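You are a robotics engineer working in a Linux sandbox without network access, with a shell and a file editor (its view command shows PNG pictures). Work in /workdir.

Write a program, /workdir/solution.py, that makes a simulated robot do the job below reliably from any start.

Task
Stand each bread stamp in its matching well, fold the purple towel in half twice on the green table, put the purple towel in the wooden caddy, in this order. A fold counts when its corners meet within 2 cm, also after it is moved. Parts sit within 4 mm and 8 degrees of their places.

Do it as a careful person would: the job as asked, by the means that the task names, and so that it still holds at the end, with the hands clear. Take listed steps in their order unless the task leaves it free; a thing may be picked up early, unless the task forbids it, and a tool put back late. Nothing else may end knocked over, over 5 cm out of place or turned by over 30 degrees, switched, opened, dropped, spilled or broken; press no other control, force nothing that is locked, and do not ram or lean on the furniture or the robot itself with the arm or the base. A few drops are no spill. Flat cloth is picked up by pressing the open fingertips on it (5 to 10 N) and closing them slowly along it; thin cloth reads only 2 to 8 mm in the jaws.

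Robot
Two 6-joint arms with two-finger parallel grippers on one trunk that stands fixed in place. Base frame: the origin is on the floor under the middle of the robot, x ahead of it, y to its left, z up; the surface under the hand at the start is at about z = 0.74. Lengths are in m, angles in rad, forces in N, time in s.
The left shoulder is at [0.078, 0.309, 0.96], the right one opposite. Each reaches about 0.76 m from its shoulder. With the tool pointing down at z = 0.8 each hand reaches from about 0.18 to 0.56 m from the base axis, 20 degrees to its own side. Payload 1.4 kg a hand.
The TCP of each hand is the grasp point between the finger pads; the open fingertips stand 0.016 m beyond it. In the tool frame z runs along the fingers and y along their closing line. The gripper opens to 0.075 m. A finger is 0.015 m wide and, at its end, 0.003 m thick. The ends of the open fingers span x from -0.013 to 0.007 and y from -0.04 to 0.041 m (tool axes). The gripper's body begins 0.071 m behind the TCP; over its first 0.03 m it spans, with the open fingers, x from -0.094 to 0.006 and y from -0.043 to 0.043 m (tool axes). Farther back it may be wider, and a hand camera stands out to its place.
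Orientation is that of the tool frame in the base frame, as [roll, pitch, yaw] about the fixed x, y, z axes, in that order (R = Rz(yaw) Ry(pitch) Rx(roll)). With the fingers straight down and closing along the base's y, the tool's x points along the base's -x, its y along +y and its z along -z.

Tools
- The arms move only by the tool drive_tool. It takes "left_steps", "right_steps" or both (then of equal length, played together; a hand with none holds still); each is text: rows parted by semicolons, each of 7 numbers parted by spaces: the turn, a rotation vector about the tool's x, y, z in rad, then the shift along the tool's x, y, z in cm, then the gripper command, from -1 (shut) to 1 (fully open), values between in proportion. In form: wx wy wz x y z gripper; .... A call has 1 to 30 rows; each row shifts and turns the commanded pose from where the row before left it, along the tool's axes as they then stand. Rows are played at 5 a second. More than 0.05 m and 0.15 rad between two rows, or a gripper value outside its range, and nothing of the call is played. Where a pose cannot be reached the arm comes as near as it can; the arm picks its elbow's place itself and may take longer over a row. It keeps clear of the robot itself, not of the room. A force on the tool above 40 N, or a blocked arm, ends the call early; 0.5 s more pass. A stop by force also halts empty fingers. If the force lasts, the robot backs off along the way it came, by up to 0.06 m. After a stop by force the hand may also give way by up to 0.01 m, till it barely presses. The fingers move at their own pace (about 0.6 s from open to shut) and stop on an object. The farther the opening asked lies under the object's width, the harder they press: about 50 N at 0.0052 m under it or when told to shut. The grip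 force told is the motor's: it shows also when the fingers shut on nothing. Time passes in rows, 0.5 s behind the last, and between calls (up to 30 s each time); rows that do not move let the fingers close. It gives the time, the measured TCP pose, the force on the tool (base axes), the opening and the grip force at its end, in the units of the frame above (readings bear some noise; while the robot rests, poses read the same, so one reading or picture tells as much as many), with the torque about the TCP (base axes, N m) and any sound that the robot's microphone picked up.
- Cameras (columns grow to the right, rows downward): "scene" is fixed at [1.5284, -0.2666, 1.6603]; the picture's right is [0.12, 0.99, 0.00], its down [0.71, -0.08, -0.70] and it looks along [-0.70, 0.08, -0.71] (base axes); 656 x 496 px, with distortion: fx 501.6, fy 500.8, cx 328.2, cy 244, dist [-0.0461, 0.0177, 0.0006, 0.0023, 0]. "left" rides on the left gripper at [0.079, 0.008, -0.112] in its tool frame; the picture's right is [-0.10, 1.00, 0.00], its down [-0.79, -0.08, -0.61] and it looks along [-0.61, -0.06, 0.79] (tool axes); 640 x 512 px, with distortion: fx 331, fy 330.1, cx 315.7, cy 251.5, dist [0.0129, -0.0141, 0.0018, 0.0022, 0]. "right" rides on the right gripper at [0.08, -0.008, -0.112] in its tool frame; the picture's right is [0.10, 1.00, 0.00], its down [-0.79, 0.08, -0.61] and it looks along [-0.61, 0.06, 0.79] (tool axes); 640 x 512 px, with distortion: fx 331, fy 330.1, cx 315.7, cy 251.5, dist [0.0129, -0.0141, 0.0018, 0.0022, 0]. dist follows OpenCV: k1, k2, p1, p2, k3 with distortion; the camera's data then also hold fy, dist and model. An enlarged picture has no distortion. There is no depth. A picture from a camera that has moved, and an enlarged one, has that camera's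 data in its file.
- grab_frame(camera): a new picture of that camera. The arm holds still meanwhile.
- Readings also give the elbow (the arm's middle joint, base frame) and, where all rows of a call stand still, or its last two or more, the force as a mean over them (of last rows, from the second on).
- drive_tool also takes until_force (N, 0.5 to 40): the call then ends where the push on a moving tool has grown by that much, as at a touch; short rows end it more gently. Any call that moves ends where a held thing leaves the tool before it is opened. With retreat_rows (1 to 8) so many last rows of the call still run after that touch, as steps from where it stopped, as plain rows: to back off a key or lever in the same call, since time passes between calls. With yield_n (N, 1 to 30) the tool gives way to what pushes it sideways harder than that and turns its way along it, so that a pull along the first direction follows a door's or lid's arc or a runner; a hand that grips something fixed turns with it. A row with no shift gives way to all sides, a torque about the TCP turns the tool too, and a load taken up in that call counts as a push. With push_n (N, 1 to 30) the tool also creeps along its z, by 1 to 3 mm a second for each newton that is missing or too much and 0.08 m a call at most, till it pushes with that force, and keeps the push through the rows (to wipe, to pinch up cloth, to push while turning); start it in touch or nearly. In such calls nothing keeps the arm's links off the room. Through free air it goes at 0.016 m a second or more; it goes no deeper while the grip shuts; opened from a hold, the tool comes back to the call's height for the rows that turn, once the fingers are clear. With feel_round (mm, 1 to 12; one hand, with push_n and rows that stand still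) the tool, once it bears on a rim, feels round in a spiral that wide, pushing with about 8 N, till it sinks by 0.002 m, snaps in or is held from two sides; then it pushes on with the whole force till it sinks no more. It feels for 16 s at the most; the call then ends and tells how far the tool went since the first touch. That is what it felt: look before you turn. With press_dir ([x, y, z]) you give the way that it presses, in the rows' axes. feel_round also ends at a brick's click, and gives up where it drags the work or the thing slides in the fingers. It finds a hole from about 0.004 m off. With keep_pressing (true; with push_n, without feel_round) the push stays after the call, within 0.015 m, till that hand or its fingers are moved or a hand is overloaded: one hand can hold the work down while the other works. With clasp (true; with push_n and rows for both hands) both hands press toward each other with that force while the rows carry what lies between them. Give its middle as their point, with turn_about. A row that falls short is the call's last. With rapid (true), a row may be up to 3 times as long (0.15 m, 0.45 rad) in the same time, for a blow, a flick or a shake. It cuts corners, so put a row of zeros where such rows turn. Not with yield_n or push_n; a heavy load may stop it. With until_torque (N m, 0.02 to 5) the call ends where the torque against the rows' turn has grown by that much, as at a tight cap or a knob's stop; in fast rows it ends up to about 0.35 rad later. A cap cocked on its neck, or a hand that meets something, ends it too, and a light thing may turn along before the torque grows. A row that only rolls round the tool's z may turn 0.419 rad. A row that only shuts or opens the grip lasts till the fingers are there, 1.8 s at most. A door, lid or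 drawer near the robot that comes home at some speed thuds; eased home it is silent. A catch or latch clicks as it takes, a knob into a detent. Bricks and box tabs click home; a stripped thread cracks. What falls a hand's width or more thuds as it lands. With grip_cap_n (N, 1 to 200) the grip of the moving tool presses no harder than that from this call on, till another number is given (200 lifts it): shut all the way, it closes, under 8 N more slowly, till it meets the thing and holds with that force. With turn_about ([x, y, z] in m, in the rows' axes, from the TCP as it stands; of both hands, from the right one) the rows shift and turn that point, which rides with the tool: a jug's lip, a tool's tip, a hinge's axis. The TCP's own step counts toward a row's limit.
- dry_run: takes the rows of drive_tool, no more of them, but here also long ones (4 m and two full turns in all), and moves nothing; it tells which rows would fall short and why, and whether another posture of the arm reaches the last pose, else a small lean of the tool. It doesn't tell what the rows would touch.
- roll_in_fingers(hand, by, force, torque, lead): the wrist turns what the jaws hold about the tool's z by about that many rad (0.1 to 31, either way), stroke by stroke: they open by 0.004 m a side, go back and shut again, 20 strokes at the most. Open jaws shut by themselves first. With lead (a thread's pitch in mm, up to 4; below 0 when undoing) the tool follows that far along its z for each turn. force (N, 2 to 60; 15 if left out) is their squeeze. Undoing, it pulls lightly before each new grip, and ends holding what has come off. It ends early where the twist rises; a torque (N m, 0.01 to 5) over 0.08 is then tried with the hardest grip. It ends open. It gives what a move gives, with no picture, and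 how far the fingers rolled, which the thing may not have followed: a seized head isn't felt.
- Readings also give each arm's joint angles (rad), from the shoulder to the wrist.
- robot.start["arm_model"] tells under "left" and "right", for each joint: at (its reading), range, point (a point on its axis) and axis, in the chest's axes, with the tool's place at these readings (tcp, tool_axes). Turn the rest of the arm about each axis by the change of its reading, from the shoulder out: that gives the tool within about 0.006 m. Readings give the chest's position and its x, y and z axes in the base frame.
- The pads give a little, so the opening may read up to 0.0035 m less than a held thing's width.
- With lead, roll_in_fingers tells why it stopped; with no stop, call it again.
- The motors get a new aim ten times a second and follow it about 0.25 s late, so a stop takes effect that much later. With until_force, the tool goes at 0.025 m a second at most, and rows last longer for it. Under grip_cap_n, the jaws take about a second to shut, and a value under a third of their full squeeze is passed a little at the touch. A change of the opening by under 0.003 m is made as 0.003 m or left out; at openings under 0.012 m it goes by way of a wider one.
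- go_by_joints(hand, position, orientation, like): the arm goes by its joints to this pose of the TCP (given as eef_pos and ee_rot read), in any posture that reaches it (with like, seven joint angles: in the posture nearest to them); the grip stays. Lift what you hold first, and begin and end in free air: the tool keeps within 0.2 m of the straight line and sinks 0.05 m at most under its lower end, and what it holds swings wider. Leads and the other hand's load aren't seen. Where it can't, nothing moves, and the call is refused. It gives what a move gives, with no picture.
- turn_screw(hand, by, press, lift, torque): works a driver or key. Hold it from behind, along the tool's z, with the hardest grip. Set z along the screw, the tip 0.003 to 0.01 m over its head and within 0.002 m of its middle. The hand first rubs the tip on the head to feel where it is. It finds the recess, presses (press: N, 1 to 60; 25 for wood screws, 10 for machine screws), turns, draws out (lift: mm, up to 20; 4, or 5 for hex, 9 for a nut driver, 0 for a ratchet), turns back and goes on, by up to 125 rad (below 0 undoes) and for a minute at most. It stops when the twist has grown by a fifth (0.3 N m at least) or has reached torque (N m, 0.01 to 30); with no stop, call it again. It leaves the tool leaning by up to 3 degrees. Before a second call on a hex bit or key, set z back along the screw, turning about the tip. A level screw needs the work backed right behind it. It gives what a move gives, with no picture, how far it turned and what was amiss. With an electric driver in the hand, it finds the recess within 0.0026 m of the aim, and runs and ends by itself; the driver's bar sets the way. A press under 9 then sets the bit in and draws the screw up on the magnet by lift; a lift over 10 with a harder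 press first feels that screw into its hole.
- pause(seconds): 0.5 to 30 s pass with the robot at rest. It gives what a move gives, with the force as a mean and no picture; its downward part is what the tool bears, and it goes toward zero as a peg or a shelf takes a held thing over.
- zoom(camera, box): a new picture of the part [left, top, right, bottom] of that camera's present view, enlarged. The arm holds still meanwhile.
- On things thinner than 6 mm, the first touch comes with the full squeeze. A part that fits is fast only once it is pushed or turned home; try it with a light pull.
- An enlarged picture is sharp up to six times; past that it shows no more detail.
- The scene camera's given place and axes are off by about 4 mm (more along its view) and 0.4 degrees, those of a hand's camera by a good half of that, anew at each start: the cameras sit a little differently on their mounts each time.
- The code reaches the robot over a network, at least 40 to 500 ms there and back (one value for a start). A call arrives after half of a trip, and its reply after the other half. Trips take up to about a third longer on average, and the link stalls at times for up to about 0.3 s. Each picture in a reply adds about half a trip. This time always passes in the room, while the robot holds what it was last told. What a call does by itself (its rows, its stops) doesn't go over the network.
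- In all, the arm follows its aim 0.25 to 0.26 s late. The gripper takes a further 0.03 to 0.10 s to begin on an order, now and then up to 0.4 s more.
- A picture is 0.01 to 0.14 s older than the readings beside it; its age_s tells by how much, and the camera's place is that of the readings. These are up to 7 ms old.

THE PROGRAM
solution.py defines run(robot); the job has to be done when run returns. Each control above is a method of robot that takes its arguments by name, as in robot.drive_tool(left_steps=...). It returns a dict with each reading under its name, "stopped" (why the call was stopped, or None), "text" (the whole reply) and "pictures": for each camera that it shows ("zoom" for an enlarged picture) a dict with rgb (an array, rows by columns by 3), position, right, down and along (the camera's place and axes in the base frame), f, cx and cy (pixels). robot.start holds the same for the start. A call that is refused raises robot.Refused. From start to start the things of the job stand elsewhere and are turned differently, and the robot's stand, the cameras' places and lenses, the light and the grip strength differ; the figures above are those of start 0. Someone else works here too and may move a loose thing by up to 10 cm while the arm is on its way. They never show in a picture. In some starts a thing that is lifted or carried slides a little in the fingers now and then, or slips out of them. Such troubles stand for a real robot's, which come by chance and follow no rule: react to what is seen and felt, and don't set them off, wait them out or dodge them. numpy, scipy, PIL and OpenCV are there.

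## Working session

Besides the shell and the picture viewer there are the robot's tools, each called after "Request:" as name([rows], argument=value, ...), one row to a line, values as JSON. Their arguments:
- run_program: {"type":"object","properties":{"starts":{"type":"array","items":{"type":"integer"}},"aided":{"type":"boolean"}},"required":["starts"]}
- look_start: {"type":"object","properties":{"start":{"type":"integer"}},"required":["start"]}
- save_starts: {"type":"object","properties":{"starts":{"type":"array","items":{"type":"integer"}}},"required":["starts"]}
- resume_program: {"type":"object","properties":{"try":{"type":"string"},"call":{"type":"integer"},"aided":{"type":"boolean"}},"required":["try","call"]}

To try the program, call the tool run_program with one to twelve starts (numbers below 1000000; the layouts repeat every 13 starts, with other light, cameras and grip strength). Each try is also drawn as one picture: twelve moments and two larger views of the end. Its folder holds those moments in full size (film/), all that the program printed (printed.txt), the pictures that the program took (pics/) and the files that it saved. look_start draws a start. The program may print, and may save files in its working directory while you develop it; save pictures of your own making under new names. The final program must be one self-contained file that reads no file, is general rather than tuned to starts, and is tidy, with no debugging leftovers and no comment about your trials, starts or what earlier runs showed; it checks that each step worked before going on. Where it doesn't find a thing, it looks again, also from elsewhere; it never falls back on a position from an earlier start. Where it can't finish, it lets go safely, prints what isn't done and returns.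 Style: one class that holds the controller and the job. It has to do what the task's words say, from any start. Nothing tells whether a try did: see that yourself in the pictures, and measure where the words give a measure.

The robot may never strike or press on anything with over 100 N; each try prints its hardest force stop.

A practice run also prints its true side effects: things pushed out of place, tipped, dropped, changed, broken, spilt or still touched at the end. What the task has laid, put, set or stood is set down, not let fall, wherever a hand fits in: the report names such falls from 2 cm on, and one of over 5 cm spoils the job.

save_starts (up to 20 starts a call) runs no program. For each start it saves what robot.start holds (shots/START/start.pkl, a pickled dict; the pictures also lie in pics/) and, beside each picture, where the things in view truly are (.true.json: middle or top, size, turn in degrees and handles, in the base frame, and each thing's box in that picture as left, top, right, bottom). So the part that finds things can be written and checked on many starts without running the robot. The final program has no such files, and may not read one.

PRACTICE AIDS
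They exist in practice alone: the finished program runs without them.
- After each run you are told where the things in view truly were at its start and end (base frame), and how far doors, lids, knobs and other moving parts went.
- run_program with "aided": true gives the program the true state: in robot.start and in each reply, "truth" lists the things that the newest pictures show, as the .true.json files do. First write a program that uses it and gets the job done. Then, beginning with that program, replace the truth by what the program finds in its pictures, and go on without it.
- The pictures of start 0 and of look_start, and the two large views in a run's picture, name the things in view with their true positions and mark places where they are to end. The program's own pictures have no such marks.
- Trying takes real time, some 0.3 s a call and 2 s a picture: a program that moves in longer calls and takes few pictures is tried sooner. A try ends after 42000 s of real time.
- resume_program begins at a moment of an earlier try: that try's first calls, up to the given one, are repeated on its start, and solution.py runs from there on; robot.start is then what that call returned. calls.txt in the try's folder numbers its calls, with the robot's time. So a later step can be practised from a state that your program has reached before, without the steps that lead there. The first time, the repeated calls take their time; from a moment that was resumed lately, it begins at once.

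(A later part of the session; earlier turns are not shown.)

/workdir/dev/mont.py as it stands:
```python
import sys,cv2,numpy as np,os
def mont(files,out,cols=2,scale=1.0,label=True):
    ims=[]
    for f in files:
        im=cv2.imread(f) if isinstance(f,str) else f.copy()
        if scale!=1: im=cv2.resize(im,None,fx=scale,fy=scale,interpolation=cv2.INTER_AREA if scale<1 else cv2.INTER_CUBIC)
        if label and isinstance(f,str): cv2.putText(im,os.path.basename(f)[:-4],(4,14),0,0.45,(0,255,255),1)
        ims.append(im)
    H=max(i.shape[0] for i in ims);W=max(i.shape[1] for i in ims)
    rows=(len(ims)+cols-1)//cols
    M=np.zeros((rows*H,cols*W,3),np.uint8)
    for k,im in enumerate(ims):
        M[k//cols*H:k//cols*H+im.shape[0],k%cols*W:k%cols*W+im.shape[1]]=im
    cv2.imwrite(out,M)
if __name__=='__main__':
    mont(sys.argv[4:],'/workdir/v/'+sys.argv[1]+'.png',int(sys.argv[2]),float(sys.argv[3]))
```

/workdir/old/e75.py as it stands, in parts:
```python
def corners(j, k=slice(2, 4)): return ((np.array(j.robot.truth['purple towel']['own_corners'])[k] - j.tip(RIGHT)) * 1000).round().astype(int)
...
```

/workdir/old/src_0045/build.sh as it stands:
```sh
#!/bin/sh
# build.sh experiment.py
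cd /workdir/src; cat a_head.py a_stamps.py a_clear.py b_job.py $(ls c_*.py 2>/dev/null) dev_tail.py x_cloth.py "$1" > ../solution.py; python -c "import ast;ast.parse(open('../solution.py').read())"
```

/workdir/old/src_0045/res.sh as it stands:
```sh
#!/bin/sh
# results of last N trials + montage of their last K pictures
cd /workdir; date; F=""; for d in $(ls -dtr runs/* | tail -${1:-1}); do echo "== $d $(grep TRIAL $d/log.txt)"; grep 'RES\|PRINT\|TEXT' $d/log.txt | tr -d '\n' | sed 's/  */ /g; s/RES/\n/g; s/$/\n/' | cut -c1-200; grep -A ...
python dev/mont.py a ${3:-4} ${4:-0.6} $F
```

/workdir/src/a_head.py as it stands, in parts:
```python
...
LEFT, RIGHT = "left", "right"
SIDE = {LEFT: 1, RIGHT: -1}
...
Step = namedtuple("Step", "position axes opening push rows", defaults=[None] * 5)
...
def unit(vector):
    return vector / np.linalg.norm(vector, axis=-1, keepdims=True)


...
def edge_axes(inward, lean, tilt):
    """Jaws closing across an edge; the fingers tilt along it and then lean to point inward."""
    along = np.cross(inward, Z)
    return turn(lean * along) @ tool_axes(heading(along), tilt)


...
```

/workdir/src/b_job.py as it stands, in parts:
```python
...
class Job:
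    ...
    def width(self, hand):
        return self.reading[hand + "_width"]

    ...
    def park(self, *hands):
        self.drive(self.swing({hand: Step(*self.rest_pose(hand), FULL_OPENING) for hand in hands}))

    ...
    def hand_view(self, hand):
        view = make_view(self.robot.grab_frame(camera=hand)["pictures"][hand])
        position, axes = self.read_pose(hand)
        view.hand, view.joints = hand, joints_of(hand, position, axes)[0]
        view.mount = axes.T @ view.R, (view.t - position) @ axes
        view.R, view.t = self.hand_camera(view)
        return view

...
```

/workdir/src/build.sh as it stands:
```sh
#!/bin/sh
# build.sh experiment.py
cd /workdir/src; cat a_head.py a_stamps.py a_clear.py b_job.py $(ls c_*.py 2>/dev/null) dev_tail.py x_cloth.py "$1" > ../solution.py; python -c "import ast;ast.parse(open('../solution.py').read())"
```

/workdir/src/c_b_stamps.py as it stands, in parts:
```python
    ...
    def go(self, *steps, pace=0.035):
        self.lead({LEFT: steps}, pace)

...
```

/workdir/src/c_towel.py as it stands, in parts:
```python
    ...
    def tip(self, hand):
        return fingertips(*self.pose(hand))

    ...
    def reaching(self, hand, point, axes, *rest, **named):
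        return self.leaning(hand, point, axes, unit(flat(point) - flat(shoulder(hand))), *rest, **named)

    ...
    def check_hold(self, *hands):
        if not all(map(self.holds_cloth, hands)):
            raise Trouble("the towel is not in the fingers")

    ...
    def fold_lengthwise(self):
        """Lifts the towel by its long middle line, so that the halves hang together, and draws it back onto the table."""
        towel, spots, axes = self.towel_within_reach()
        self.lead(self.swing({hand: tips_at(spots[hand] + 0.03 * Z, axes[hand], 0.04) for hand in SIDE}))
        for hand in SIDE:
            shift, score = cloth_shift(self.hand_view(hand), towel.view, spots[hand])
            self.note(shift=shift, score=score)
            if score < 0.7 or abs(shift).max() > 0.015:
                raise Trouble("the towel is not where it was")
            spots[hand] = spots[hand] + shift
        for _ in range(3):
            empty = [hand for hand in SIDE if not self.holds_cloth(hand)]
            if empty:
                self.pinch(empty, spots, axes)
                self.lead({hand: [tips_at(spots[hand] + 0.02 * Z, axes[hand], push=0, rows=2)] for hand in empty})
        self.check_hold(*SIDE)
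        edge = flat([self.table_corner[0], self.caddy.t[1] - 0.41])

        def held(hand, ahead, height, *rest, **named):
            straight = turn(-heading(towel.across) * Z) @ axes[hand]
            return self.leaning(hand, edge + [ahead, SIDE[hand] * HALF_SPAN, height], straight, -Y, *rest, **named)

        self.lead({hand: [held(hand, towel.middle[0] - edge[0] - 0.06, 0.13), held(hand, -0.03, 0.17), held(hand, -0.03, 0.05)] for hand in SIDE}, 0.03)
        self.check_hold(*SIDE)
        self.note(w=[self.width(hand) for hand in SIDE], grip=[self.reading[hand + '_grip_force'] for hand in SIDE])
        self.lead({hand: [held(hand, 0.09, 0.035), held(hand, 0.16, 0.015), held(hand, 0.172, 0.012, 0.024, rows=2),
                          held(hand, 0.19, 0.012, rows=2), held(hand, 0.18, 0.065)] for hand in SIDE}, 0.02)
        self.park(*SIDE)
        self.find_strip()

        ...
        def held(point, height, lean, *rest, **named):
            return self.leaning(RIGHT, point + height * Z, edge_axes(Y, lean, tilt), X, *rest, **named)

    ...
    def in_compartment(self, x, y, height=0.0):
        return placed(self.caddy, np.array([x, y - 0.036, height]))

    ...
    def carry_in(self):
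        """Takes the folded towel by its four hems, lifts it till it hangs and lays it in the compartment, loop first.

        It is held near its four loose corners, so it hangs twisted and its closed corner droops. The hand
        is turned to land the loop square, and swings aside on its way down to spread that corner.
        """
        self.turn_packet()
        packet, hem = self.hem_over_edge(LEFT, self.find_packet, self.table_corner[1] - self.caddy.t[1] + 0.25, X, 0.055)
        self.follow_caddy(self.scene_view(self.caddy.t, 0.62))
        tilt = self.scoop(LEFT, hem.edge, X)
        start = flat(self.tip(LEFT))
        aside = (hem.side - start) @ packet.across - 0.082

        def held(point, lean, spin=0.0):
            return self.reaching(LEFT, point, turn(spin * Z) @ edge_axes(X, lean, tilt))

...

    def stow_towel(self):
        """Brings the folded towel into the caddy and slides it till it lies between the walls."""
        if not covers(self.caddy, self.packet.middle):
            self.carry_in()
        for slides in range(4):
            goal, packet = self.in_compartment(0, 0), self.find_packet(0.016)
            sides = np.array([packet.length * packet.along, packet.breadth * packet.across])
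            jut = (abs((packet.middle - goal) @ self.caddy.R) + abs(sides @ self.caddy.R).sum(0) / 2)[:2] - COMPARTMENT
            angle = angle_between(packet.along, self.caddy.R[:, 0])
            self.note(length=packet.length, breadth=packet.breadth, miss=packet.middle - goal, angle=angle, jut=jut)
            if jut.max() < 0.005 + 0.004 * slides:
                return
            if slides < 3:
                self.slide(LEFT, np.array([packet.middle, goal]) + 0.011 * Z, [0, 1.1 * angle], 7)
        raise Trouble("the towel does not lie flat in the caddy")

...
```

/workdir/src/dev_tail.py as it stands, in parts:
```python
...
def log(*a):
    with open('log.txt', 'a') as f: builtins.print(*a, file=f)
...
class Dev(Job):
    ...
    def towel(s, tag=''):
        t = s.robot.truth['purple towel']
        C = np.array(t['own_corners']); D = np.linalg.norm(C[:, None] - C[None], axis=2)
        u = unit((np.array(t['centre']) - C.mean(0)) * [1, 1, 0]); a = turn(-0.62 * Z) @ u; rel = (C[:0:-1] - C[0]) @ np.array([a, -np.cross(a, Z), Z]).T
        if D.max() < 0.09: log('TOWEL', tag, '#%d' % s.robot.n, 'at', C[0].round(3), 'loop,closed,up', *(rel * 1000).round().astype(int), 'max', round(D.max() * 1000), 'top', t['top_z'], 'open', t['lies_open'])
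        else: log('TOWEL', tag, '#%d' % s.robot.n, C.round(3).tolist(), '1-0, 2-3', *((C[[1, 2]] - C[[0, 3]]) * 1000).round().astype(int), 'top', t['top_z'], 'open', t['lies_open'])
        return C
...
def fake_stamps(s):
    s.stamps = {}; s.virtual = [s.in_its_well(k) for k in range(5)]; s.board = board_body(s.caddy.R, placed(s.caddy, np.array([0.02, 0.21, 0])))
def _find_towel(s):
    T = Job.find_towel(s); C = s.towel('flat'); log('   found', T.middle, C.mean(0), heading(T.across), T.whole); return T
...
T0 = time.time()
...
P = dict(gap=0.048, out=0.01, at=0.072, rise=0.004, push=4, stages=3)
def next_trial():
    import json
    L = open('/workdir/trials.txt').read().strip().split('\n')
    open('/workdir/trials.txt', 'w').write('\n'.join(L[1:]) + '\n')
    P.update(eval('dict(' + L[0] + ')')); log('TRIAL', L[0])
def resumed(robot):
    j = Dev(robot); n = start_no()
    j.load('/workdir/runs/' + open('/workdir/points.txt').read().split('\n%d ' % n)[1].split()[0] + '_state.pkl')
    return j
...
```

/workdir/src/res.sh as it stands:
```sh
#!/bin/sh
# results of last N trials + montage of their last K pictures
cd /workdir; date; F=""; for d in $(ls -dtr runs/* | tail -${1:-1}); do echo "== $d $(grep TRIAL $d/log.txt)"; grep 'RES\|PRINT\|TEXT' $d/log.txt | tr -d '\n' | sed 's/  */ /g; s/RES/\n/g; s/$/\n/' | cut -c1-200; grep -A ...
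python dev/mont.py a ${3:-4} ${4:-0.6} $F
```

Request:
resume_program(try="117_start1004", call=173, aided=true)

```text
start 1004: the program ran to its end; ended at 370 s after 13 calls; force stops 0; side effects: none; picture: runs/122_start1004/film.png
truly, at the start (base frame, m): wooden caddy middle [0.52, 0.24, 0.755], turned 90.0 degrees; smallest bread stamp middle [0.529, 0.481, 0.796], turned -83.0 degrees; small bread stamp middle [0.684, 0.418, 0.796], turned -176.0 degrees; medium bread stamp middle [0.406, 0.456, 0.796], turned 90.0 degrees; large bread stamp middle [0.476, 0.455, 0.796], turned 90.0 degrees; largest bread stamp middle [0.604, 0.455, 0.796], turned 90.0 degrees; purple towel middle [0.464, -0.298, 0.737], its own corners [[0.656, -0.089, 0.741], [0.342, -0.045, 0.742], [0.287, -0.501, 0.713], [0.589, -0.496, 0.679]], 95% lying open; green table top [0.72, 0.12, 0.74], turned 90.0 degrees; wooden caddy top [0.52, 0.204, 0.748], turned 90.0 degrees; stamp board middle [0.54, 0.455, 0.745], turned 90.0 degrees
truly, at the end (base frame, m): wooden caddy middle [0.52, 0.24, 0.755], turned 90.0 degrees; smallest bread stamp middle [0.637, 0.341, 0.794], turned -83.0 degrees; small bread stamp middle [0.59, 0.34, 0.794], turned 174.0 degrees; medium bread stamp middle [0.539, 0.34, 0.794], turned 50.0 degrees; large bread stamp middle [0.481, 0.34, 0.794], turned 60.0 degrees; largest bread stamp middle [0.417, 0.34, 0.794], turned 30.0 degrees; purple towel middle [0.508, 0.205, 0.757], its own corners [[0.413, 0.125, 0.753], [0.414, 0.12, 0.758], [0.411, 0.12, 0.759], [0.421, 0.119, 0.767]], 25% lying open; green table top [0.72, 0.12, 0.74], turned 90.0 degrees; wooden caddy top [0.52, 0.204, 0.748], turned 90.0 degrees; stamp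 board middle [0.54, 0.455, 0.745], turned 90.0 degrees
```

Request:
resume_program(try="117_start1004", call=173, aided=true)

```text
start 1004: the program ran to its end; ended at 375 s after 13 calls; force stops 0; side effects: none; picture: runs/123_start1004/film.png
truly, at the start (base frame, m): wooden caddy middle [0.52, 0.24, 0.755], turned 90.0 degrees; smallest bread stamp middle [0.529, 0.481, 0.796], turned -83.0 degrees; small bread stamp middle [0.684, 0.418, 0.796], turned -176.0 degrees; medium bread stamp middle [0.406, 0.456, 0.796], turned 90.0 degrees; large bread stamp middle [0.476, 0.455, 0.796], turned 90.0 degrees; largest bread stamp middle [0.604, 0.455, 0.796], turned 90.0 degrees; purple towel middle [0.464, -0.298, 0.737], its own corners [[0.656, -0.089, 0.741], [0.342, -0.045, 0.742], [0.287, -0.501, 0.713], [0.589, -0.496, 0.679]], 95% lying open; green table top [0.72, 0.12, 0.74], turned 90.0 degrees; wooden caddy top [0.52, 0.204, 0.748], turned 90.0 degrees; stamp board middle [0.54, 0.455, 0.745], turned 90.0 degrees
truly, at the end (base frame, m): wooden caddy middle [0.52, 0.24, 0.755], turned 90.0 degrees; smallest bread stamp middle [0.637, 0.341, 0.794], turned -83.0 degrees; small bread stamp middle [0.59, 0.34, 0.794], turned 174.0 degrees; medium bread stamp middle [0.539, 0.34, 0.794], turned 50.0 degrees; large bread stamp middle [0.481, 0.34, 0.794], turned 60.0 degrees; largest bread stamp middle [0.417, 0.34, 0.794], turned 30.0 degrees; purple towel middle [0.487, 0.208, 0.758], its own corners [[0.386, 0.136, 0.767], [0.402, 0.126, 0.768], [0.391, 0.125, 0.781], [0.4, 0.129, 0.78]], 24% lying open; green table top [0.72, 0.12, 0.74], turned 90.0 degrees; wooden caddy top [0.52, 0.204, 0.748], turned 90.0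 degrees; stamp board middle [0.54, 0.455, 0.745], turned 90.0 degrees
```

```bash
cd /workdir; sh src/res.sh 4 8 8 0.36 | cut -c1-130; F=""; for d in $(ls -dtr runs/* | tail -4); do F="$F $(ls $d/pics/*left.png | tail -4 | head -3) $(ls $d/pics/*zoom.png | tail -1)"; done; python dev/mont.py a 4 0.55 $F
```

```text
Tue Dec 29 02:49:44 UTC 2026
== runs/120_start1004 TRIAL path=[[(0.1,-0.003,0.235,0.35),(0.06,0.02,0.19,0.3),(0.0,0.05,0.14,0.2),(-0.055,0.07,0.095,0.2),(-0.08

 #3 tip [437. 244. 814.] [416 199 818] [432 189 822] [429 193 832] [442 194 833] top 0.836 w 0.004
 #6 tip [447. 147. 784.] [423 107 785] [430 100 785] [434 105 809] [441 103 809] top 0.81 w 0.004
 #9 tip [436. 174. 771.] [413 131 772] [415 126 771] [418 126 787] [426 124 784] top 0.793 w 0.004TOWEL 
 #13 at [0.405 0.128 0.749] loop,closed,up [ 13 -13 5] [ 2 -7 2] [ 4 -8 1] max 19 top 0.767 open 0.26
 end [-0.0074 0.0008 0. ] 0.07375143849922149 0.2365808104028005 0.16027378746952095
 real 173.78748321533203
== runs/121_start1004 TRIAL path=[[(0.113,0.005,0.285),(0.113,0.01,0.24),(0.078,0.03,0.2),(0.023,0.055,0.145),(-0.027,0.06,0.095)]

 #3 tip [489. 236. 832.] [457 199 833] [459 195 828] [470 188 849] [483 186 850] top 0.853 w 0.004
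 #6 tip [460. 211. 800.] [428 176 799] [432 168 799] [439 164 817] [454 162 820] top 0.822 w 0.004
 #9 tip [447. 178. 771.] [416 148 767] [435 126 777] [431 131 788] [439 129 786] top 0.792 w 0.004TOWEL 
 #13 at [0.423 0.133 0.749] loop,closed,up [ 7 -7 6] [-3 -4 6] [ 4 -8 3] max 12 top 0.772 open 0.26
 end [0.0035 0.0061 0. ] 0.10324581015505352 0.22513654742019498 0.15853516262213896
 real 176.1732850074768
== runs/122_start1004 TRIAL path=[[(0.095,-0.003,0.235,0.35),(0.06,0.01,0.19,0.3,0.7,0.3),(0.0,0.025,0.14,0.2,0.7,0.6),(-0.055,0.0

 #3 tip [464. 211. 833.] [453 168 807] [460 161 806] [457 158 816] [467 159 814] top 0.872 w 0.004
 #6 tip [438. 177. 793.] [410 146 773] [429 130 771] [424 126 785] [436 125 783] top 0.829 w 0.004
 #9 tip [435. 175. 769.] [419 128 773] [420 122 774] [418 126 787] [426 124 783] top 0.791 w 0.004TOWEL 
 #13 at [0.413 0.125 0.753] loop,closed,up [ 7 -7 14] [-3 -5 6] [ 0 -5 5] max 17 top 0.787 open 0.25
 end [-0.0128 0.0104 0. ] 0.09366450377507896 0.22492317161367437 0.16796244434518318
 real 183.8646297454834
== runs/123_start1004 TRIAL path=[[(0.095,-0.003,0.235,0.35),(0.06,0.02,0.19,0.3),(0.0,0.05,0.14,0.2),(-0.06,0.065,0.1,0.15),(-0.1

 #3 tip [407. 240. 813.] [382 197 816] [384 194 810] [397 189 832] [409 189 832] top 0.834 w 0.004
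 #6 tip [442. 162. 780.] [413 125 783] [417 123 773] [421 117 794] [434 116 786] top 0.805 w 0.004
 #9 tip [438. 173. 773.] [412 130 778] [415 128 770] [420 124 792] [432 124 783] top 0.8 w 0.004TOWEL 
 #13 at [0.386 0.136 0.767] loop,closed,up [13 -8 13] [ 4 -11 14] [ 15 -11 1] max 20 top 0.79 open 0.24
 end [-0.0501 0.0032 0. ] 0.13498702817069752 0.2602439852936516 0.15437489145336963
 real 234.01265120506287
```

View /workdir/v/a.png

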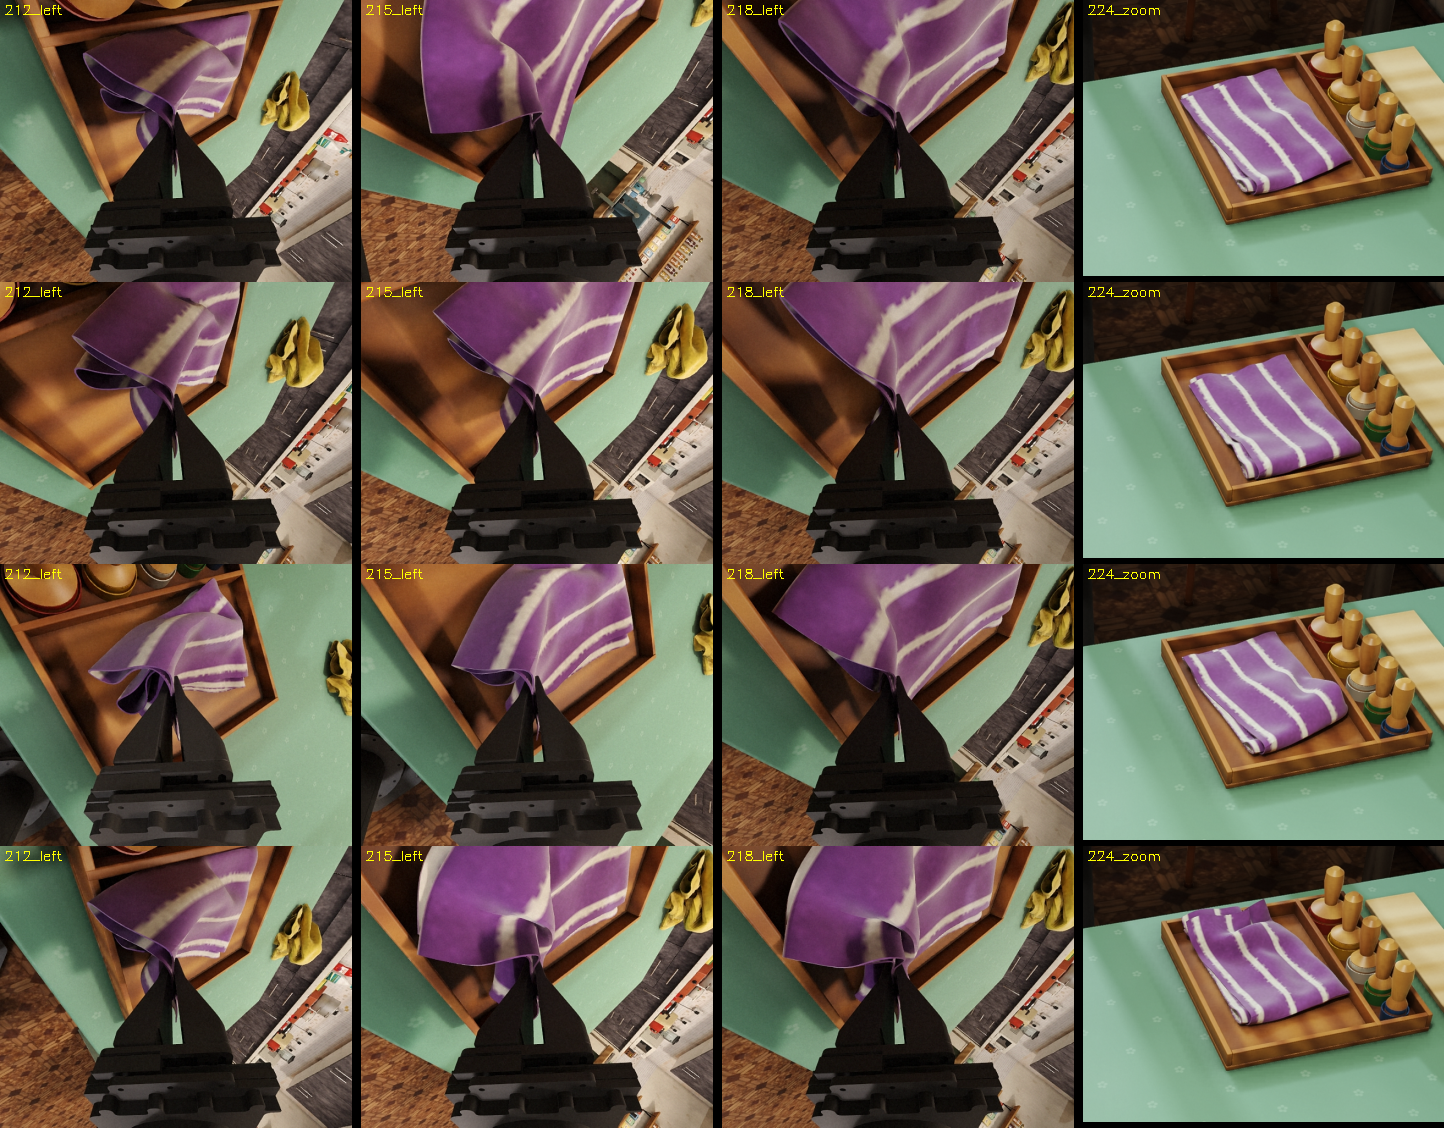

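```bash
cd /workdir; cat > trials.txt <<'EOF'
path=[[(0.113,-0.01,0.285),(0.113,-0.008,0.235),(0.078,0.015,0.195),(0.023,0.047,0.14),(-0.027,0.056,0.095)],[(-0.057,0.034,0.06)],[(-0.075,0.0,0.03)]]
path=[[(0.113,-0.02,0.285),(0.113,-0.02,0.23),(0.075,0.0,0.19),(0.023,0.035,0.14),(-0.027,0.05,0.095)],[(-0.057,0.03,0.06)],[(-0.075,-0.003,0.03)]]
aside=-0.024,path=[[(0.113,-0.01,0.285),(0.113,-0.008,0.235),(0.078,0.015,0.195),(0.023,0.047,0.14),(-0.027,0.056,0.095)],[(-0.057,0.034,0.06)],[(-0.075,0.0,0.03)]]
aside=-0.024,path=[[(0.113,-0.02,0.285),(0.113,-0.02,0.23),(0.075,0.0,0.19),(0.023,0.035,0.14),(-0.027,0.05,0.095)],[(-0.057,0.03,0.06)],[(-0.075,-0.003,0.03)]]
EOF
echo "13 116_start13/172" >> points.txt; sed -n '170,174p' runs/116_start13/calls.txt; ls runs/116_start13/17[0-3]_state.pkl
```

```text
170 308.1 s zoom
171 311.5 s drive_tool
172 314.8 s drive_tool
173 315.0 s zoom
174 318.0 s drive_tool
runs/116_start13/171_state.pkl
runs/116_start13/172_state.pkl
```

Request:
resume_program(try="117_start1004", call=173, aided=true)

```text
start 1004: the program ran to its end; ended at 370 s after 13 calls; force stops 0; side effects: none; picture: runs/124_start1004/film.png
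truly, at the start (base frame, m): wooden caddy middle [0.52, 0.24, 0.755], turned 90.0 degrees; smallest bread stamp middle [0.529, 0.481, 0.796], turned -83.0 degrees; small bread stamp middle [0.684, 0.418, 0.796], turned -176.0 degrees; medium bread stamp middle [0.406, 0.456, 0.796], turned 90.0 degrees; large bread stamp middle [0.476, 0.455, 0.796], turned 90.0 degrees; largest bread stamp middle [0.604, 0.455, 0.796], turned 90.0 degrees; purple towel middle [0.464, -0.298, 0.737], its own corners [[0.656, -0.089, 0.741], [0.342, -0.045, 0.742], [0.287, -0.501, 0.713], [0.589, -0.496, 0.679]], 95% lying open; green table top [0.72, 0.12, 0.74], turned 90.0 degrees; wooden caddy top [0.52, 0.204, 0.748], turned 90.0 degrees; stamp board middle [0.54, 0.455, 0.745], turned 90.0 degrees
truly, at the end (base frame, m): wooden caddy middle [0.52, 0.24, 0.755], turned 90.0 degrees; smallest bread stamp middle [0.637, 0.341, 0.794], turned -83.0 degrees; small bread stamp middle [0.59, 0.34, 0.794], turned 174.0 degrees; medium bread stamp middle [0.539, 0.34, 0.794], turned 50.0 degrees; large bread stamp middle [0.481, 0.34, 0.794], turned 60.0 degrees; largest bread stamp middle [0.417, 0.34, 0.794], turned 30.0 degrees; purple towel middle [0.525, 0.2, 0.754], its own corners [[0.409, 0.138, 0.749], [0.417, 0.128, 0.75], [0.414, 0.129, 0.751], [0.424, 0.124, 0.754]], 26% lying open; green table top [0.72, 0.12, 0.74], turned 90.0 degrees; wooden caddy top [0.52, 0.204, 0.748], turned 90.0 degrees; stamp board middle [0.54, 0.455, 0.745], turned 90.0 degrees
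```

Request:
resume_program(try="117_start1004", call=173, aided=true)

```text
start 1004: the program ran to its end; ended at 370 s after 13 calls; force stops 0; side effects: none; picture: runs/125_start1004/film.png
truly, at the start (base frame, m): wooden caddy middle [0.52, 0.24, 0.755], turned 90.0 degrees; smallest bread stamp middle [0.529, 0.481, 0.796], turned -83.0 degrees; small bread stamp middle [0.684, 0.418, 0.796], turned -176.0 degrees; medium bread stamp middle [0.406, 0.456, 0.796], turned 90.0 degrees; large bread stamp middle [0.476, 0.455, 0.796], turned 90.0 degrees; largest bread stamp middle [0.604, 0.455, 0.796], turned 90.0 degrees; purple towel middle [0.464, -0.298, 0.737], its own corners [[0.656, -0.089, 0.741], [0.342, -0.045, 0.742], [0.287, -0.501, 0.713], [0.589, -0.496, 0.679]], 95% lying open; green table top [0.72, 0.12, 0.74], turned 90.0 degrees; wooden caddy top [0.52, 0.204, 0.748], turned 90.0 degrees; stamp board middle [0.54, 0.455, 0.745], turned 90.0 degrees
truly, at the end (base frame, m): wooden caddy middle [0.52, 0.24, 0.755], turned 90.0 degrees; smallest bread stamp middle [0.637, 0.341, 0.794], turned -83.0 degrees; small bread stamp middle [0.59, 0.34, 0.794], turned 174.0 degrees; medium bread stamp middle [0.539, 0.34, 0.794], turned 50.0 degrees; large bread stamp middle [0.481, 0.34, 0.794], turned 60.0 degrees; largest bread stamp middle [0.417, 0.34, 0.794], turned 30.0 degrees; purple towel middle [0.525, 0.202, 0.752], its own corners [[0.414, 0.13, 0.749], [0.419, 0.121, 0.75], [0.415, 0.124, 0.751], [0.423, 0.12, 0.754]], 26% lying open; green table top [0.72, 0.12, 0.74], turned 90.0 degrees; wooden caddy top [0.52, 0.204, 0.748], turned 90.0 degrees; stamp board middle [0.54, 0.455, 0.745], turned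 90.0 degrees
```

Request:
resume_program(try="116_start13", call=172, aided=true)

```text
start 13: the program ran to its end; ended at 333 s after 13 calls; force stops 0; side effects: none; picture: runs/126_start13/film.png
truly, at the start (base frame, m): wooden caddy middle [0.476, 0.097, 0.755], turned 89.0 degrees; smallest bread stamp middle [0.487, 0.3, 0.796], turned 90.0 degrees; small bread stamp middle [0.647, 0.314, 0.796], turned 8.0 degrees; medium bread stamp middle [0.314, 0.441, 0.757], turned -160.0 degrees; large bread stamp middle [0.426, 0.3, 0.796], turned 90.0 degrees; largest bread stamp middle [0.559, 0.333, 0.796], turned -11.0 degrees; purple towel middle [0.459, -0.414, 0.74], its own corners [[0.664, -0.215, 0.741], [0.353, -0.155, 0.742], [0.262, -0.606, 0.741], [0.573, -0.655, 0.715]], 100% lying open; green table top [0.67, -0.03, 0.74], turned 90.0 degrees; wooden caddy top [0.476, 0.061, 0.748], turned 89.0 degrees; stamp board middle [0.49, 0.3, 0.745], turned 90.0 degrees
truly, at the end (base frame, m): wooden caddy middle [0.476, 0.097, 0.755], turned 89.0 degrees; smallest bread stamp middle [0.594, 0.196, 0.794], turned 119.0 degrees; small bread stamp middle [0.548, 0.196, 0.794], turned 28.0 degrees; medium bread stamp middle [0.497, 0.196, 0.794], turned -46.0 degrees; large bread stamp middle [0.439, 0.198, 0.794], turned 60.0 degrees; largest bread stamp middle [0.375, 0.198, 0.794], turned -81.0 degrees; purple towel middle [0.492, 0.075, 0.754], its own corners [[0.383, 0.009, 0.749], [0.384, -0.001, 0.751], [0.379, 0.005, 0.752], [0.381, 0.0, 0.754]], 25% lying open; green table top [0.67, -0.03, 0.74], turned 90.0 degrees; wooden caddy top [0.476, 0.061, 0.748], turned 89.0 degrees; stamp board middle [0.49, 0.3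, 0.745], turned 90.0 degrees
truly, parts that move: noodle machine crank turns from 0 (shut) to 360 (open) degrees: -0 at the start, -0 to -0 on the way, -0 at the end
```

Request:
resume_program(try="116_start13", call=172, aided=true)

```text
start 13: the program ran to its end; ended at 333 s after 13 calls; force stops 0; side effects: none; picture: runs/127_start13/film.png
truly, at the start (base frame, m): wooden caddy middle [0.476, 0.097, 0.755], turned 89.0 degrees; smallest bread stamp middle [0.487, 0.3, 0.796], turned 90.0 degrees; small bread stamp middle [0.647, 0.314, 0.796], turned 8.0 degrees; medium bread stamp middle [0.314, 0.441, 0.757], turned -160.0 degrees; large bread stamp middle [0.426, 0.3, 0.796], turned 90.0 degrees; largest bread stamp middle [0.559, 0.333, 0.796], turned -11.0 degrees; purple towel middle [0.459, -0.414, 0.74], its own corners [[0.664, -0.215, 0.741], [0.353, -0.155, 0.742], [0.262, -0.606, 0.741], [0.573, -0.655, 0.715]], 100% lying open; green table top [0.67, -0.03, 0.74], turned 90.0 degrees; wooden caddy top [0.476, 0.061, 0.748], turned 89.0 degrees; stamp board middle [0.49, 0.3, 0.745], turned 90.0 degrees
truly, at the end (base frame, m): wooden caddy middle [0.476, 0.097, 0.755], turned 89.0 degrees; smallest bread stamp middle [0.594, 0.196, 0.794], turned 119.0 degrees; small bread stamp middle [0.548, 0.196, 0.794], turned 28.0 degrees; medium bread stamp middle [0.497, 0.196, 0.794], turned -46.0 degrees; large bread stamp middle [0.439, 0.198, 0.794], turned 60.0 degrees; largest bread stamp middle [0.375, 0.198, 0.794], turned -81.0 degrees; purple towel middle [0.492, 0.071, 0.754], its own corners [[0.382, 0.005, 0.749], [0.386, -0.006, 0.751], [0.379, 0.0, 0.752], [0.382, -0.005, 0.754]], 26% lying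 open; green table top [0.67, -0.03, 0.74], turned 90.0 degrees; wooden caddy top [0.476, 0.061, 0.748], turned 89.0 degrees; stamp board middle [0.49, 0.3, 0.745], turned 90.0 degrees
```

```bash
cd /workdir; sh src/res.sh 4 8 8 0.36 | cut -c1-130; F=""; for d in $(ls -dtr runs/* | tail -4); do F="$F $(ls $d/pics/*zoom.png | tail -4)"; done; python dev/mont.py a 4 0.55 $F
```

```text
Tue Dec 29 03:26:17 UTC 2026
== runs/124_start1004 TRIAL path=[[(0.113,-0.01,0.285),(0.113,-0.008,0.235),(0.078,0.015,0.195),(0.023,0.047,0.14),(-0.027,0.056,0

 #3 tip [489. 231. 831.] [457 192 836] [460 187 830] [472 182 851] [483 181 851] top 0.852 w 0.004
 #6 tip [461. 209. 801.] [431 171 801] [432 167 799] [439 163 817] [454 160 820] top 0.822 w 0.004
 #9 tip [445. 175. 772.] [419 135 771] [426 126 774] [427 128 789] [434 126 785] top 0.793 w 0.004TOWEL 
 #13 at [0.409 0.138 0.749] loop,closed,up [ 16 -13 5] [ 5 -9 2] [ 8 -10 1] max 21 top 0.775 open 0.26
 end [ 0.0013 -0.0017 0. ] -0.030963687002069553 0.24364246666936684 0.15961427868896566
 real 163.37926197052002
== runs/125_start1004 TRIAL path=[[(0.113,-0.02,0.285),(0.113,-0.02,0.23),(0.075,0.0,0.19),(0.023,0.035,0.14),(-0.027,0.05,0.095)]

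 #3 tip [488. 225. 830.] [457 184 836] [459 179 829] [471 175 850] [482 173 850] top 0.852 w 0.004
 #6 tip [460. 205. 801.] [430 167 804] [431 164 798] [441 158 818] [454 156 820] top 0.823 w 0.004
 #9 tip [444. 172. 770.] [422 129 773] [427 121 775] [427 125 788] [436 124 788] top 0.792 w 0.004TOWEL 
 #13 at [0.414 0.13 0.749] loop,closed,up [ 9 -10 5] [ 1 -6 2] [ 5 -9 1] max 14 top 0.772 open 0.26
 end [ 0.004 -0.002 0. ] -0.00848063959274128 0.2335278823762279 0.16073611820119987
 real 217.0043113231659
== runs/126_start13 TRIAL aside=-0.024,path=[[(0.113,-0.01,0.285),(0.113,-0.008,0.235),(0.078,0.015,0.195),(0.023,0.047,0.14),(-0.

 #3 tip [455. 97. 829.] [431 67 818] [436 49 828] [437 55 845] [439 53 849] top 0.852 w 0.0038
 #6 tip [426. 75. 799.] [400 51 787] [406 30 797] [409 33 816] [410 31 820] top 0.824 w 0.0038
 #9 tip [406. 43. 768.] [385 12 759] [390 -3 766] [389 2 784] [391 0 788] top 0.792 w 0.0038TOWEL 
 #13 at [0.383 0.009 0.749] loop,closed,up [-2 -9 5] [-4 -4 3] [ 1 -10 2] max 10 top 0.774 open 0.25
 end [0.0147 0.0166 0. ] 0.04104257588076443 0.22287124193343866 0.17722854294603915
 real 1268.6584515571594
== runs/127_start13 TRIAL aside=-0.024,path=[[(0.113,-0.02,0.285),(0.113,-0.02,0.23),(0.075,0.0,0.19),(0.023,0.035,0.14),(-0.027,0

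 #3 tip [454. 91. 829.] [431 59 820] [439 41 831] [437 49 845] [438 46 849] top 0.852 w 0.0038
 #6 tip [426. 70. 800.] [403 41 789] [409 23 798] [409 29 816] [411 26 820] top 0.824 w 0.0038
 #9 tip [406. 40. 768.] [384 9 758] [391 -7 766] [389 -2 784] [390 -4 787] top 0.792 w 0.0038TOWEL 
 #13 at [0.382 0.005 0.749] loop,closed,up [ 0 -10 5] [-3 -5 3] [ 4 -11 2] max 12 top 0.772 open 0.26
 end [0.0141 0.0138 0. ] 0.029815289320080485 0.2244908082649084 0.18129983695211707
 real 169.3803904056549
```

View /workdir/v/a.png

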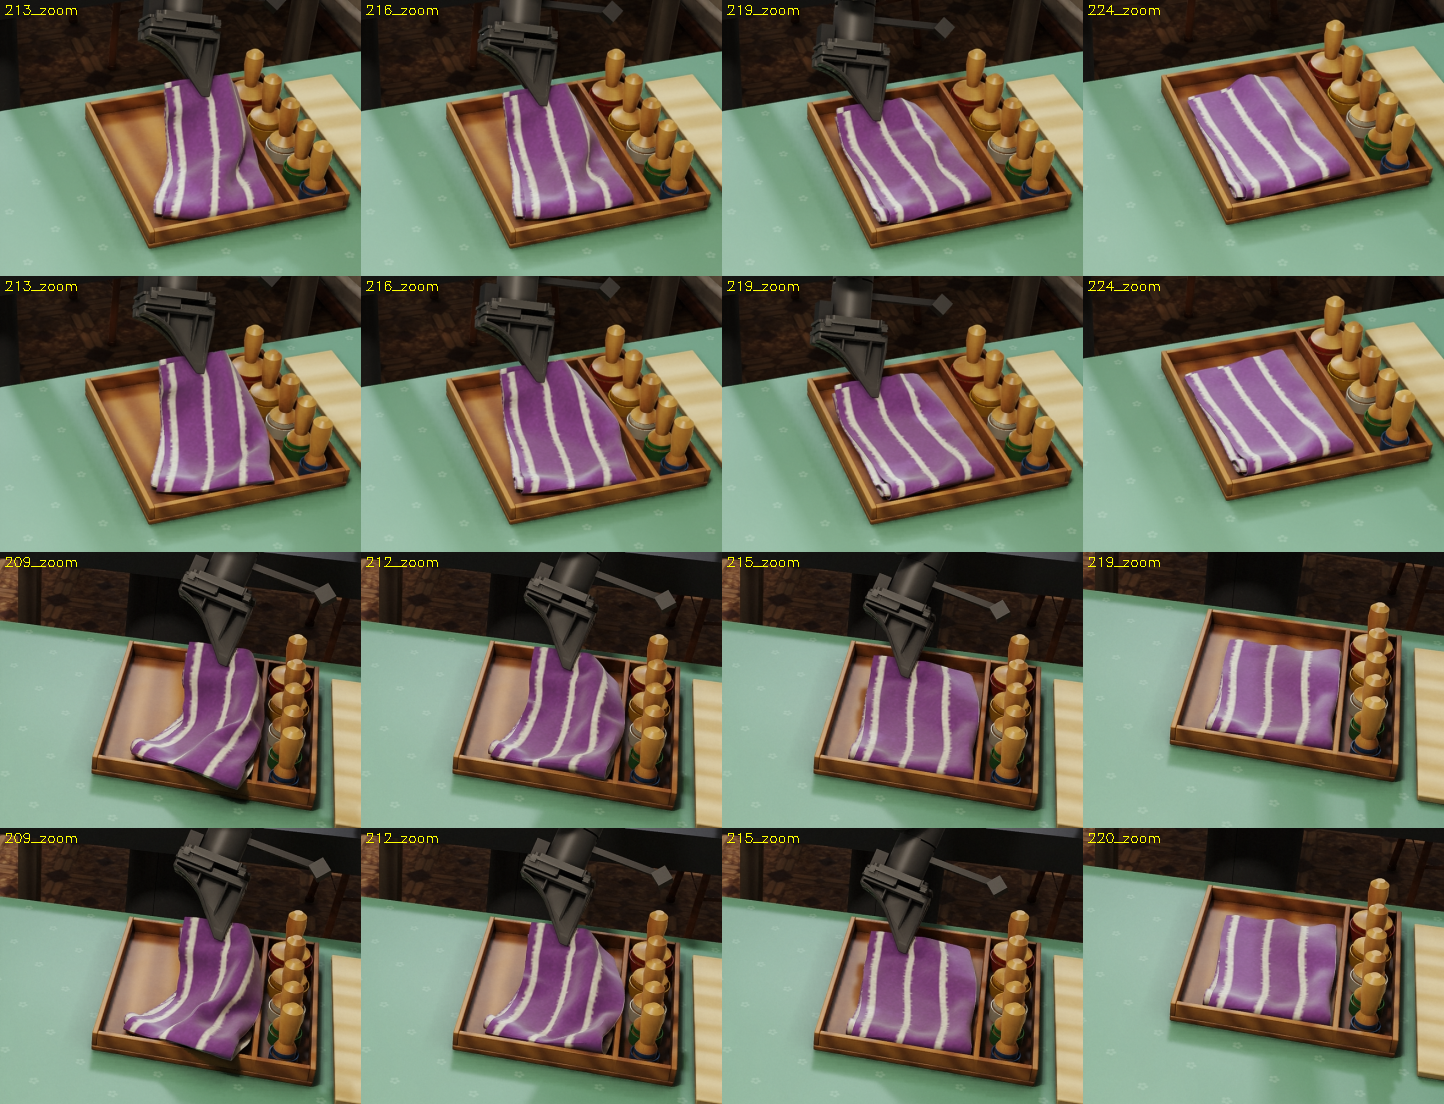

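```bash
cd /workdir; for d in $(ls -d runs/0[7-9]* runs/1[01]*); do if grep -q 'TOWEL flat' $d/log.txt 2>/dev/null; then echo "== $d $(grep TRIAL $d/log.txt | cut -c1-80)"; grep 'TOWEL flat' $d/log.txt | tail -1 | cut -c1-135; grep 'note.* shift \[.*score\|note.*lean\|note.* off \[\[' -A0 $d/log.txt | grep -v caddy | tail -3 | sed 's/  */ /g' | cut -c1-70 | tr '\n' ' '; echo; grep 'TOWEL' $d/log.txt | grep '1-0' | grep 'open 0.5' | head -1 | sed 's/.*1-0, 2-3/   ->/'; fi; done 2>/dev/null | tail -80; grep 'TOWEL' runs/115_start9/log.txt | cut -c1-150
```

```text
== runs/087_start1 
TOWEL flat #21 [[0.595, -0.039, 0.741], [0.278, -0.057, 0.742], [0.301, -0.518, 0.741], [0.618, -0.5, 0.741]] 1-0, 2-3 [-317  -18    1]
--  note #61 off [[ 0.0072 -0.0036 0. ]] w [0.0109] grip [32.6] -- 
   -> [-8 -5  2] [ 2 -8  2] top 0.756 open 0.52
== runs/087_start3 
TOWEL flat #25 [[0.591, 0.028, 0.741], [0.304, 0.092, 0.708], [0.312, -0.355, 0.607], [0.49, -0.423, 0.741]] 1-0, 2-3 [-287   64  -33] 
 note #28 shift [0.002 0.002 0. ] score 0.9154999852180481 --  note #31 off [[ 0.0004 -0.0007 0. ] 
== runs/090_start1 
TOWEL flat #21 [[0.595, -0.039, 0.741], [0.278, -0.057, 0.742], [0.301, -0.518, 0.741], [0.618, -0.5, 0.741]] 1-0, 2-3 [-317  -18    1]
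--  note #59 off [[ 0.0084 -0.0051 0. ]] w [0.0109] grip [30.6] -- 
   -> [-8 -6  3] [ 2 -7  2] top 0.756 open 0.52
== runs/090_start3 
TOWEL flat #25 [[0.663, 0.029, 0.741], [0.352, 0.092, 0.742], [0.307, -0.357, 0.684], [0.568, -0.423, 0.741]] 1-0, 2-3 [-311   63    1]
 note #28 shift [0.001 0.002 0. ] score 0.9318000078201294 --  note #31 off [[ 0.0012 -0.0029 0. ] 
== runs/092_start3 
TOWEL flat #25 [[0.663, 0.03, 0.741], [0.352, 0.091, 0.742], [0.304, -0.36, 0.687], [0.57, -0.423, 0.741]] 1-0, 2-3 [-311   61    1] [-
 note #28 shift [-0. 0.005 0. ] score 0.929099977016449 --  note #32 off [[-0.0001 -0.0005 0. ] 
   -> [-9 -5  2] [ 2 -7  1] top 0.756 open 0.53
== runs/092_start6 
TOWEL flat #25 [[0.608, -0.094, 0.741], [0.299, -0.027, 0.742], [0.254, -0.476, 0.677], [0.509, -0.544, 0.741]] 1-0, 2-3 [-309   67    
--  note #66 off [[ 0.0135 -0.016 0. ]] w [0.0034] grip [57.1] -- 
   -> [-8 -6  2] [ 1 -6  2] top 0.756 open 0.52
== runs/092_start9 
TOWEL flat #25 [[0.651, -0.037, 0.741], [0.338, 0.018, 0.742], [0.309, -0.434, 0.681], [0.568, -0.492, 0.741]] 1-0, 2-3 [-313   55    1
--  note #68 off [[ 0.009 -0.0069 0. ]] w [0.0097] grip [33.3] -- 
   -> [-9 -8  2] [ 2 -6  2] top 0.756 open 0.53
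== runs/093_start3 
TOWEL flat #25 [[0.664, 0.033, 0.741], [0.352, 0.091, 0.742], [0.303, -0.361, 0.692], [0.576, -0.421, 0.741]] 1-0, 2-3 [-312   58    1]
 note #28 shift [0.002 0.004 0. ] score 0.9289000034332275 --  note #31 off [[ 0.0002 0.0006 0. ] 
== runs/093_start6 
TOWEL flat #25 [[0.608, -0.092, 0.741], [0.298, -0.026, 0.742], [0.255, -0.475, 0.676], [0.508, -0.543, 0.741]] 1-0, 2-3 [-310   66    
--  note #67 off [[ 0.0155 -0.0142 0. ]] w [0.0045] grip [35.1] -- 
   -> [12 -4  3] [-5 -2  2] top 0.757 open 0.52
== runs/093_start9 
TOWEL flat #25 [[0.649, -0.037, 0.741], [0.336, 0.018, 0.742], [0.306, -0.435, 0.68], [0.566, -0.491, 0.741]] 1-0, 2-3 [-313   55    1]
--  note #70 off [[ 0.0051 -0.005 0. ]] w [0.0039] grip [35.9] -- 
   -> [21 -1  2] [1 0 2] top 0.757 open 0.51
== runs/116_start13 
TOWEL flat #107 [[0.596, -0.125, 0.741], [0.285, -0.064, 0.742], [0.255, -0.515, 0.67], [0.504, -0.577, 0.741]] 1-0, 2-3 [-311   61    
 note #110 shift [-0.01 -0.002 0. ] score 0.9049000144004822 -- -- 
   -> [-12  -7   2] [ 3 -4  2] top 0.757 open 0.53
== runs/117_start1004 
TOWEL flat #110 [[0.665, 0.022, 0.741], [0.354, 0.08, 0.742], [0.303, -0.371, 0.693], [0.576, -0.431, 0.741]] 1-0, 2-3 [-311   58    1]
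 note #113 shift [-0.001 0.006 0. ] score 0.9104999899864197 -- -- 
   -> [-7 -6  2] [ 2 -5  1] top 0.756 open 0.53
TOWEL seen #1 at [ 0.308 -0.145  0.741] loop,closed,up [12  2  6] [1 5 3] [ 8 -9  2] max 16 top 0.766 open 0.27
TOWEL seen #2 at [ 0.308 -0.145  0.741] loop,closed,up [12  2  6] [1 5 3] [ 8 -9  2] max 16 top 0.766 open 0.27
TOWEL seen #22 at [0.405 0.077 0.749] loop,closed,up [9 0 5] [-1  5  4] [ 5 -8  2] max 14 top 0.772 open 0.27
```

```bash
cd /workdir; python - <<'EOF'
p='src/c_towel.py'; s=open(p).read()
a=s.index('        def held(point, lean, spin=0.0):'); b=s.index('    def stow_towel(self')
s=s[:a]+'''        def held(point, lean):
            return self.reaching(LEFT, point, edge_axes(X, lean, tilt))

        def over(x, y, height, lean=0.7):
            return held(self.in_compartment(x, y + aside, height), lean)

        self.go(held(start + [0.015, 0, 0.04], 0.45), held(start + [0.05, 0, 0.13], 0.55), held(start + [0.1, 0, 0.21], 0.6),
                held(start + [0.13, 0, 0.285], 0.6), pace=0.028)
        self.check_hold(LEFT)
        self.go(over(0.113, -0.02, 0.285), Step(rows=2), pace=0.028)
        self.check_hold(LEFT)
        self.raw('RES over', self.in_compartment(0.1, -0.09, 0.12))
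        self.go(over(0.113, -0.02, 0.23), over(0.075, 0, 0.19), over(0.023, 0.035, 0.14), over(-0.027, 0.05, 0.095), Step(rows=1), pace=0.02)
        self.raw('RES low', self.in_compartment(0, -0.09, 0.05))
        self.go(over(-0.057, 0.03, 0.06), Step(rows=1), over(-0.075, -0.006, 0.03), Step(rows=1), pace=0.02)
        self.packet = Record(middle=self.in_compartment(0, 0), along=X)
        self.raw('RES down', self.in_compartment(0, -0.09, 0.05))
        self.go(Step(opening=0.018, rows=3), over(-0.114, -0.003, 0.04), over(-0.126, 0, 0.12, 0.5), pace=0.02)
        self.park(LEFT)

'''+s[b:]
s=s.replace('''It is held near its four loose corners, so it hangs twisted and its closed corner droops. The hand
        is turned to land the loop square, and swings aside on its way down to spread that corner.''','''It is held near its four loose corners. A swing to the side on the way down spreads out the closed corner, which droops.''')
s=s.replace("            spots[hand] = spots[hand] + shift\n","            spots[hand] = spots[hand] + shift + P['d'][hand == RIGHT] * 0.001 * towel.across\n")
s=s.replace("        self.check_hold(*SIDE)\n        edge =","        self.check_hold(*SIDE)\n        self.peek_both(spots)\n        edge =")
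open(p,'w').write(s)
EOF
cat >> src/dev_tail.py <<'EOF'
P['d'] = (0, 0)
def _peek_both(s, spots):
    if not getattr(s, 'verbose', 0): return
    C = np.array(s.flat_corners) + s.off; a = unit((C[0] - C[1]) * [1, 1, 0]); m = (C[0] + C[1]) / 2
    log('RES pinch', [round(1000 * (spots[h] - m) @ a, 1) for h in SIDE], [round(1000 * (s.tip(h) - m) @ a, 1) for h in SIDE], [round(1000 * (s.tip(h) - m) @ np.cross(a, Z), 1) for h in SIDE], [s.width(h) for h in SIDE])
    for h in SIDE: s.hand_view(h)
Dev.peek_both = _peek_both
def _find_towel2(s):
    T = _find_towel(s); s.flat_corners = s.robot.truth['purple towel']['own_corners']; return T
Dev.find_towel = _find_towel2
EOF
cat > src/e82.py <<'EOF'
def run(robot):
    j = resumed(robot); j.verbose = 1; next_trial(); fake_stamps(j)
    j.fold_lengthwise(); j.towel('RES'); log('RES real', time.time() - T0)
EOF
sed -n '17,21p' runs/087_start1/calls.txt; ls runs/087_start1/0[12]*_state.pkl; sed -i 's#^1 087_start1/031#1 087_start1/020#' points.txt
cat > trials.txt <<'EOF'
d=(0,0)
d=(-3,3)
d=(3,-3)
d=(6,-6)
d=(-6,6)
EOF
sh src/build.sh e82.py
```

```text
17 41.7 s drive_tool
18 42.1 s grab_frame
19 46.0 s drive_tool
20 47.3 s grab_frame
21 48.1 s zoom
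runs/087_start1/011_state.pkl
runs/087_start1/013_state.pkl
runs/087_start1/015_state.pkl
runs/087_start1/017_state.pkl
runs/087_start1/019_state.pkl
runs/087_start1/020_state.pkl
runs/087_start1/022_state.pkl
runs/087_start1/025_state.pkl
runs/087_start1/026_state.pkl
runs/087_start1/027_state.pkl
runs/087_start1/028_state.pkl
runs/087_start1/029_state.pkl
```

Request:
resume_program(try="087_start1", call=19, aided=true)

```text
start 1: the program ran to its end; ended at 81 s after 15 calls; force stops 0; side effects: none; picture: runs/128_start1/film.png
truly, at the start (base frame, m): wooden caddy middle [0.47, 0.19, 0.755], turned 90.0 degrees; smallest bread stamp middle [0.485, 0.365, 0.796], turned 10.0 degrees; small bread stamp middle [0.645, 0.518, 0.755], turned 162.0 degrees; medium bread stamp middle [0.356, 0.4, 0.796], turned 90.0 degrees; large bread stamp middle [0.46, 0.422, 0.796], turned 12.0 degrees; largest bread stamp middle [0.56, 0.421, 0.796], turned -45.0 degrees; purple towel middle [0.446, -0.283, 0.741], its own corners [[0.595, -0.039, 0.741], [0.278, -0.057, 0.742], [0.301, -0.518, 0.741], [0.618, -0.5, 0.741]], 100% lying open; green table top [0.67, 0.07, 0.74], turned 90.0 degrees; wooden caddy top [0.47, 0.154, 0.748], turned 90.0 degrees; stamp board middle [0.49, 0.4, 0.745], turned 90.0 degrees
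truly, at the end (base frame, m): wooden caddy middle [0.47, 0.19, 0.755], turned 90.0 degrees; smallest bread stamp middle [0.485, 0.365, 0.796], turned 10.0 degrees; small bread stamp middle [0.645, 0.518, 0.755], turned 162.0 degrees; medium bread stamp middle [0.356, 0.4, 0.796], turned 90.0 degrees; large bread stamp middle [0.46, 0.422, 0.796], turned 12.0 degrees; largest bread stamp middle [0.56, 0.421, 0.796], turned -45.0 degrees; purple towel middle [0.362, -0.227, 0.742], its own corners [[0.295, 0.011, 0.741], [0.287, 0.006, 0.743], [0.287, -0.453, 0.743], [0.285, -0.447, 0.741]], 53% lying open; green table top [0.67, 0.07, 0.74], turned 90.0 degrees; wooden caddy top [0.47, 0.154, 0.748], turned 90.0 degrees; stamp board middle [0.49, 0.4, 0.745], turned 90.0 degrees
truly, parts that move: noodle machine crank turns from 0 (shut) to 360 (open) degrees: -0 at the start, -0 to -0 on the way, -0 at the end
```

```bash
cd /workdir; sh src/res.sh 1 4 4 0.6 | cut -c1-230
```

```text
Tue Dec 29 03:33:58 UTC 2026
== runs/128_start1 TRIAL d=(0,0)

 pinch [np.float64(-2.9), np.float64(-1.2)] [np.float64(-4.0), np.float64(-2.3)] [np.float64(61.7), np.float64(400.8)] [0.0021, 0.0021]TOWEL 
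 #15 [[0.295, 0.011, 0.741], [0.287, 0.006, 0.743], [0.287, -0.453, 0.743], [0.285, -0.447, 0.741]] 1-0, 2-3 [-8 -5 2] [ 2 -6 2] top 0.756 open 0.53
 real 318.15684962272644
```

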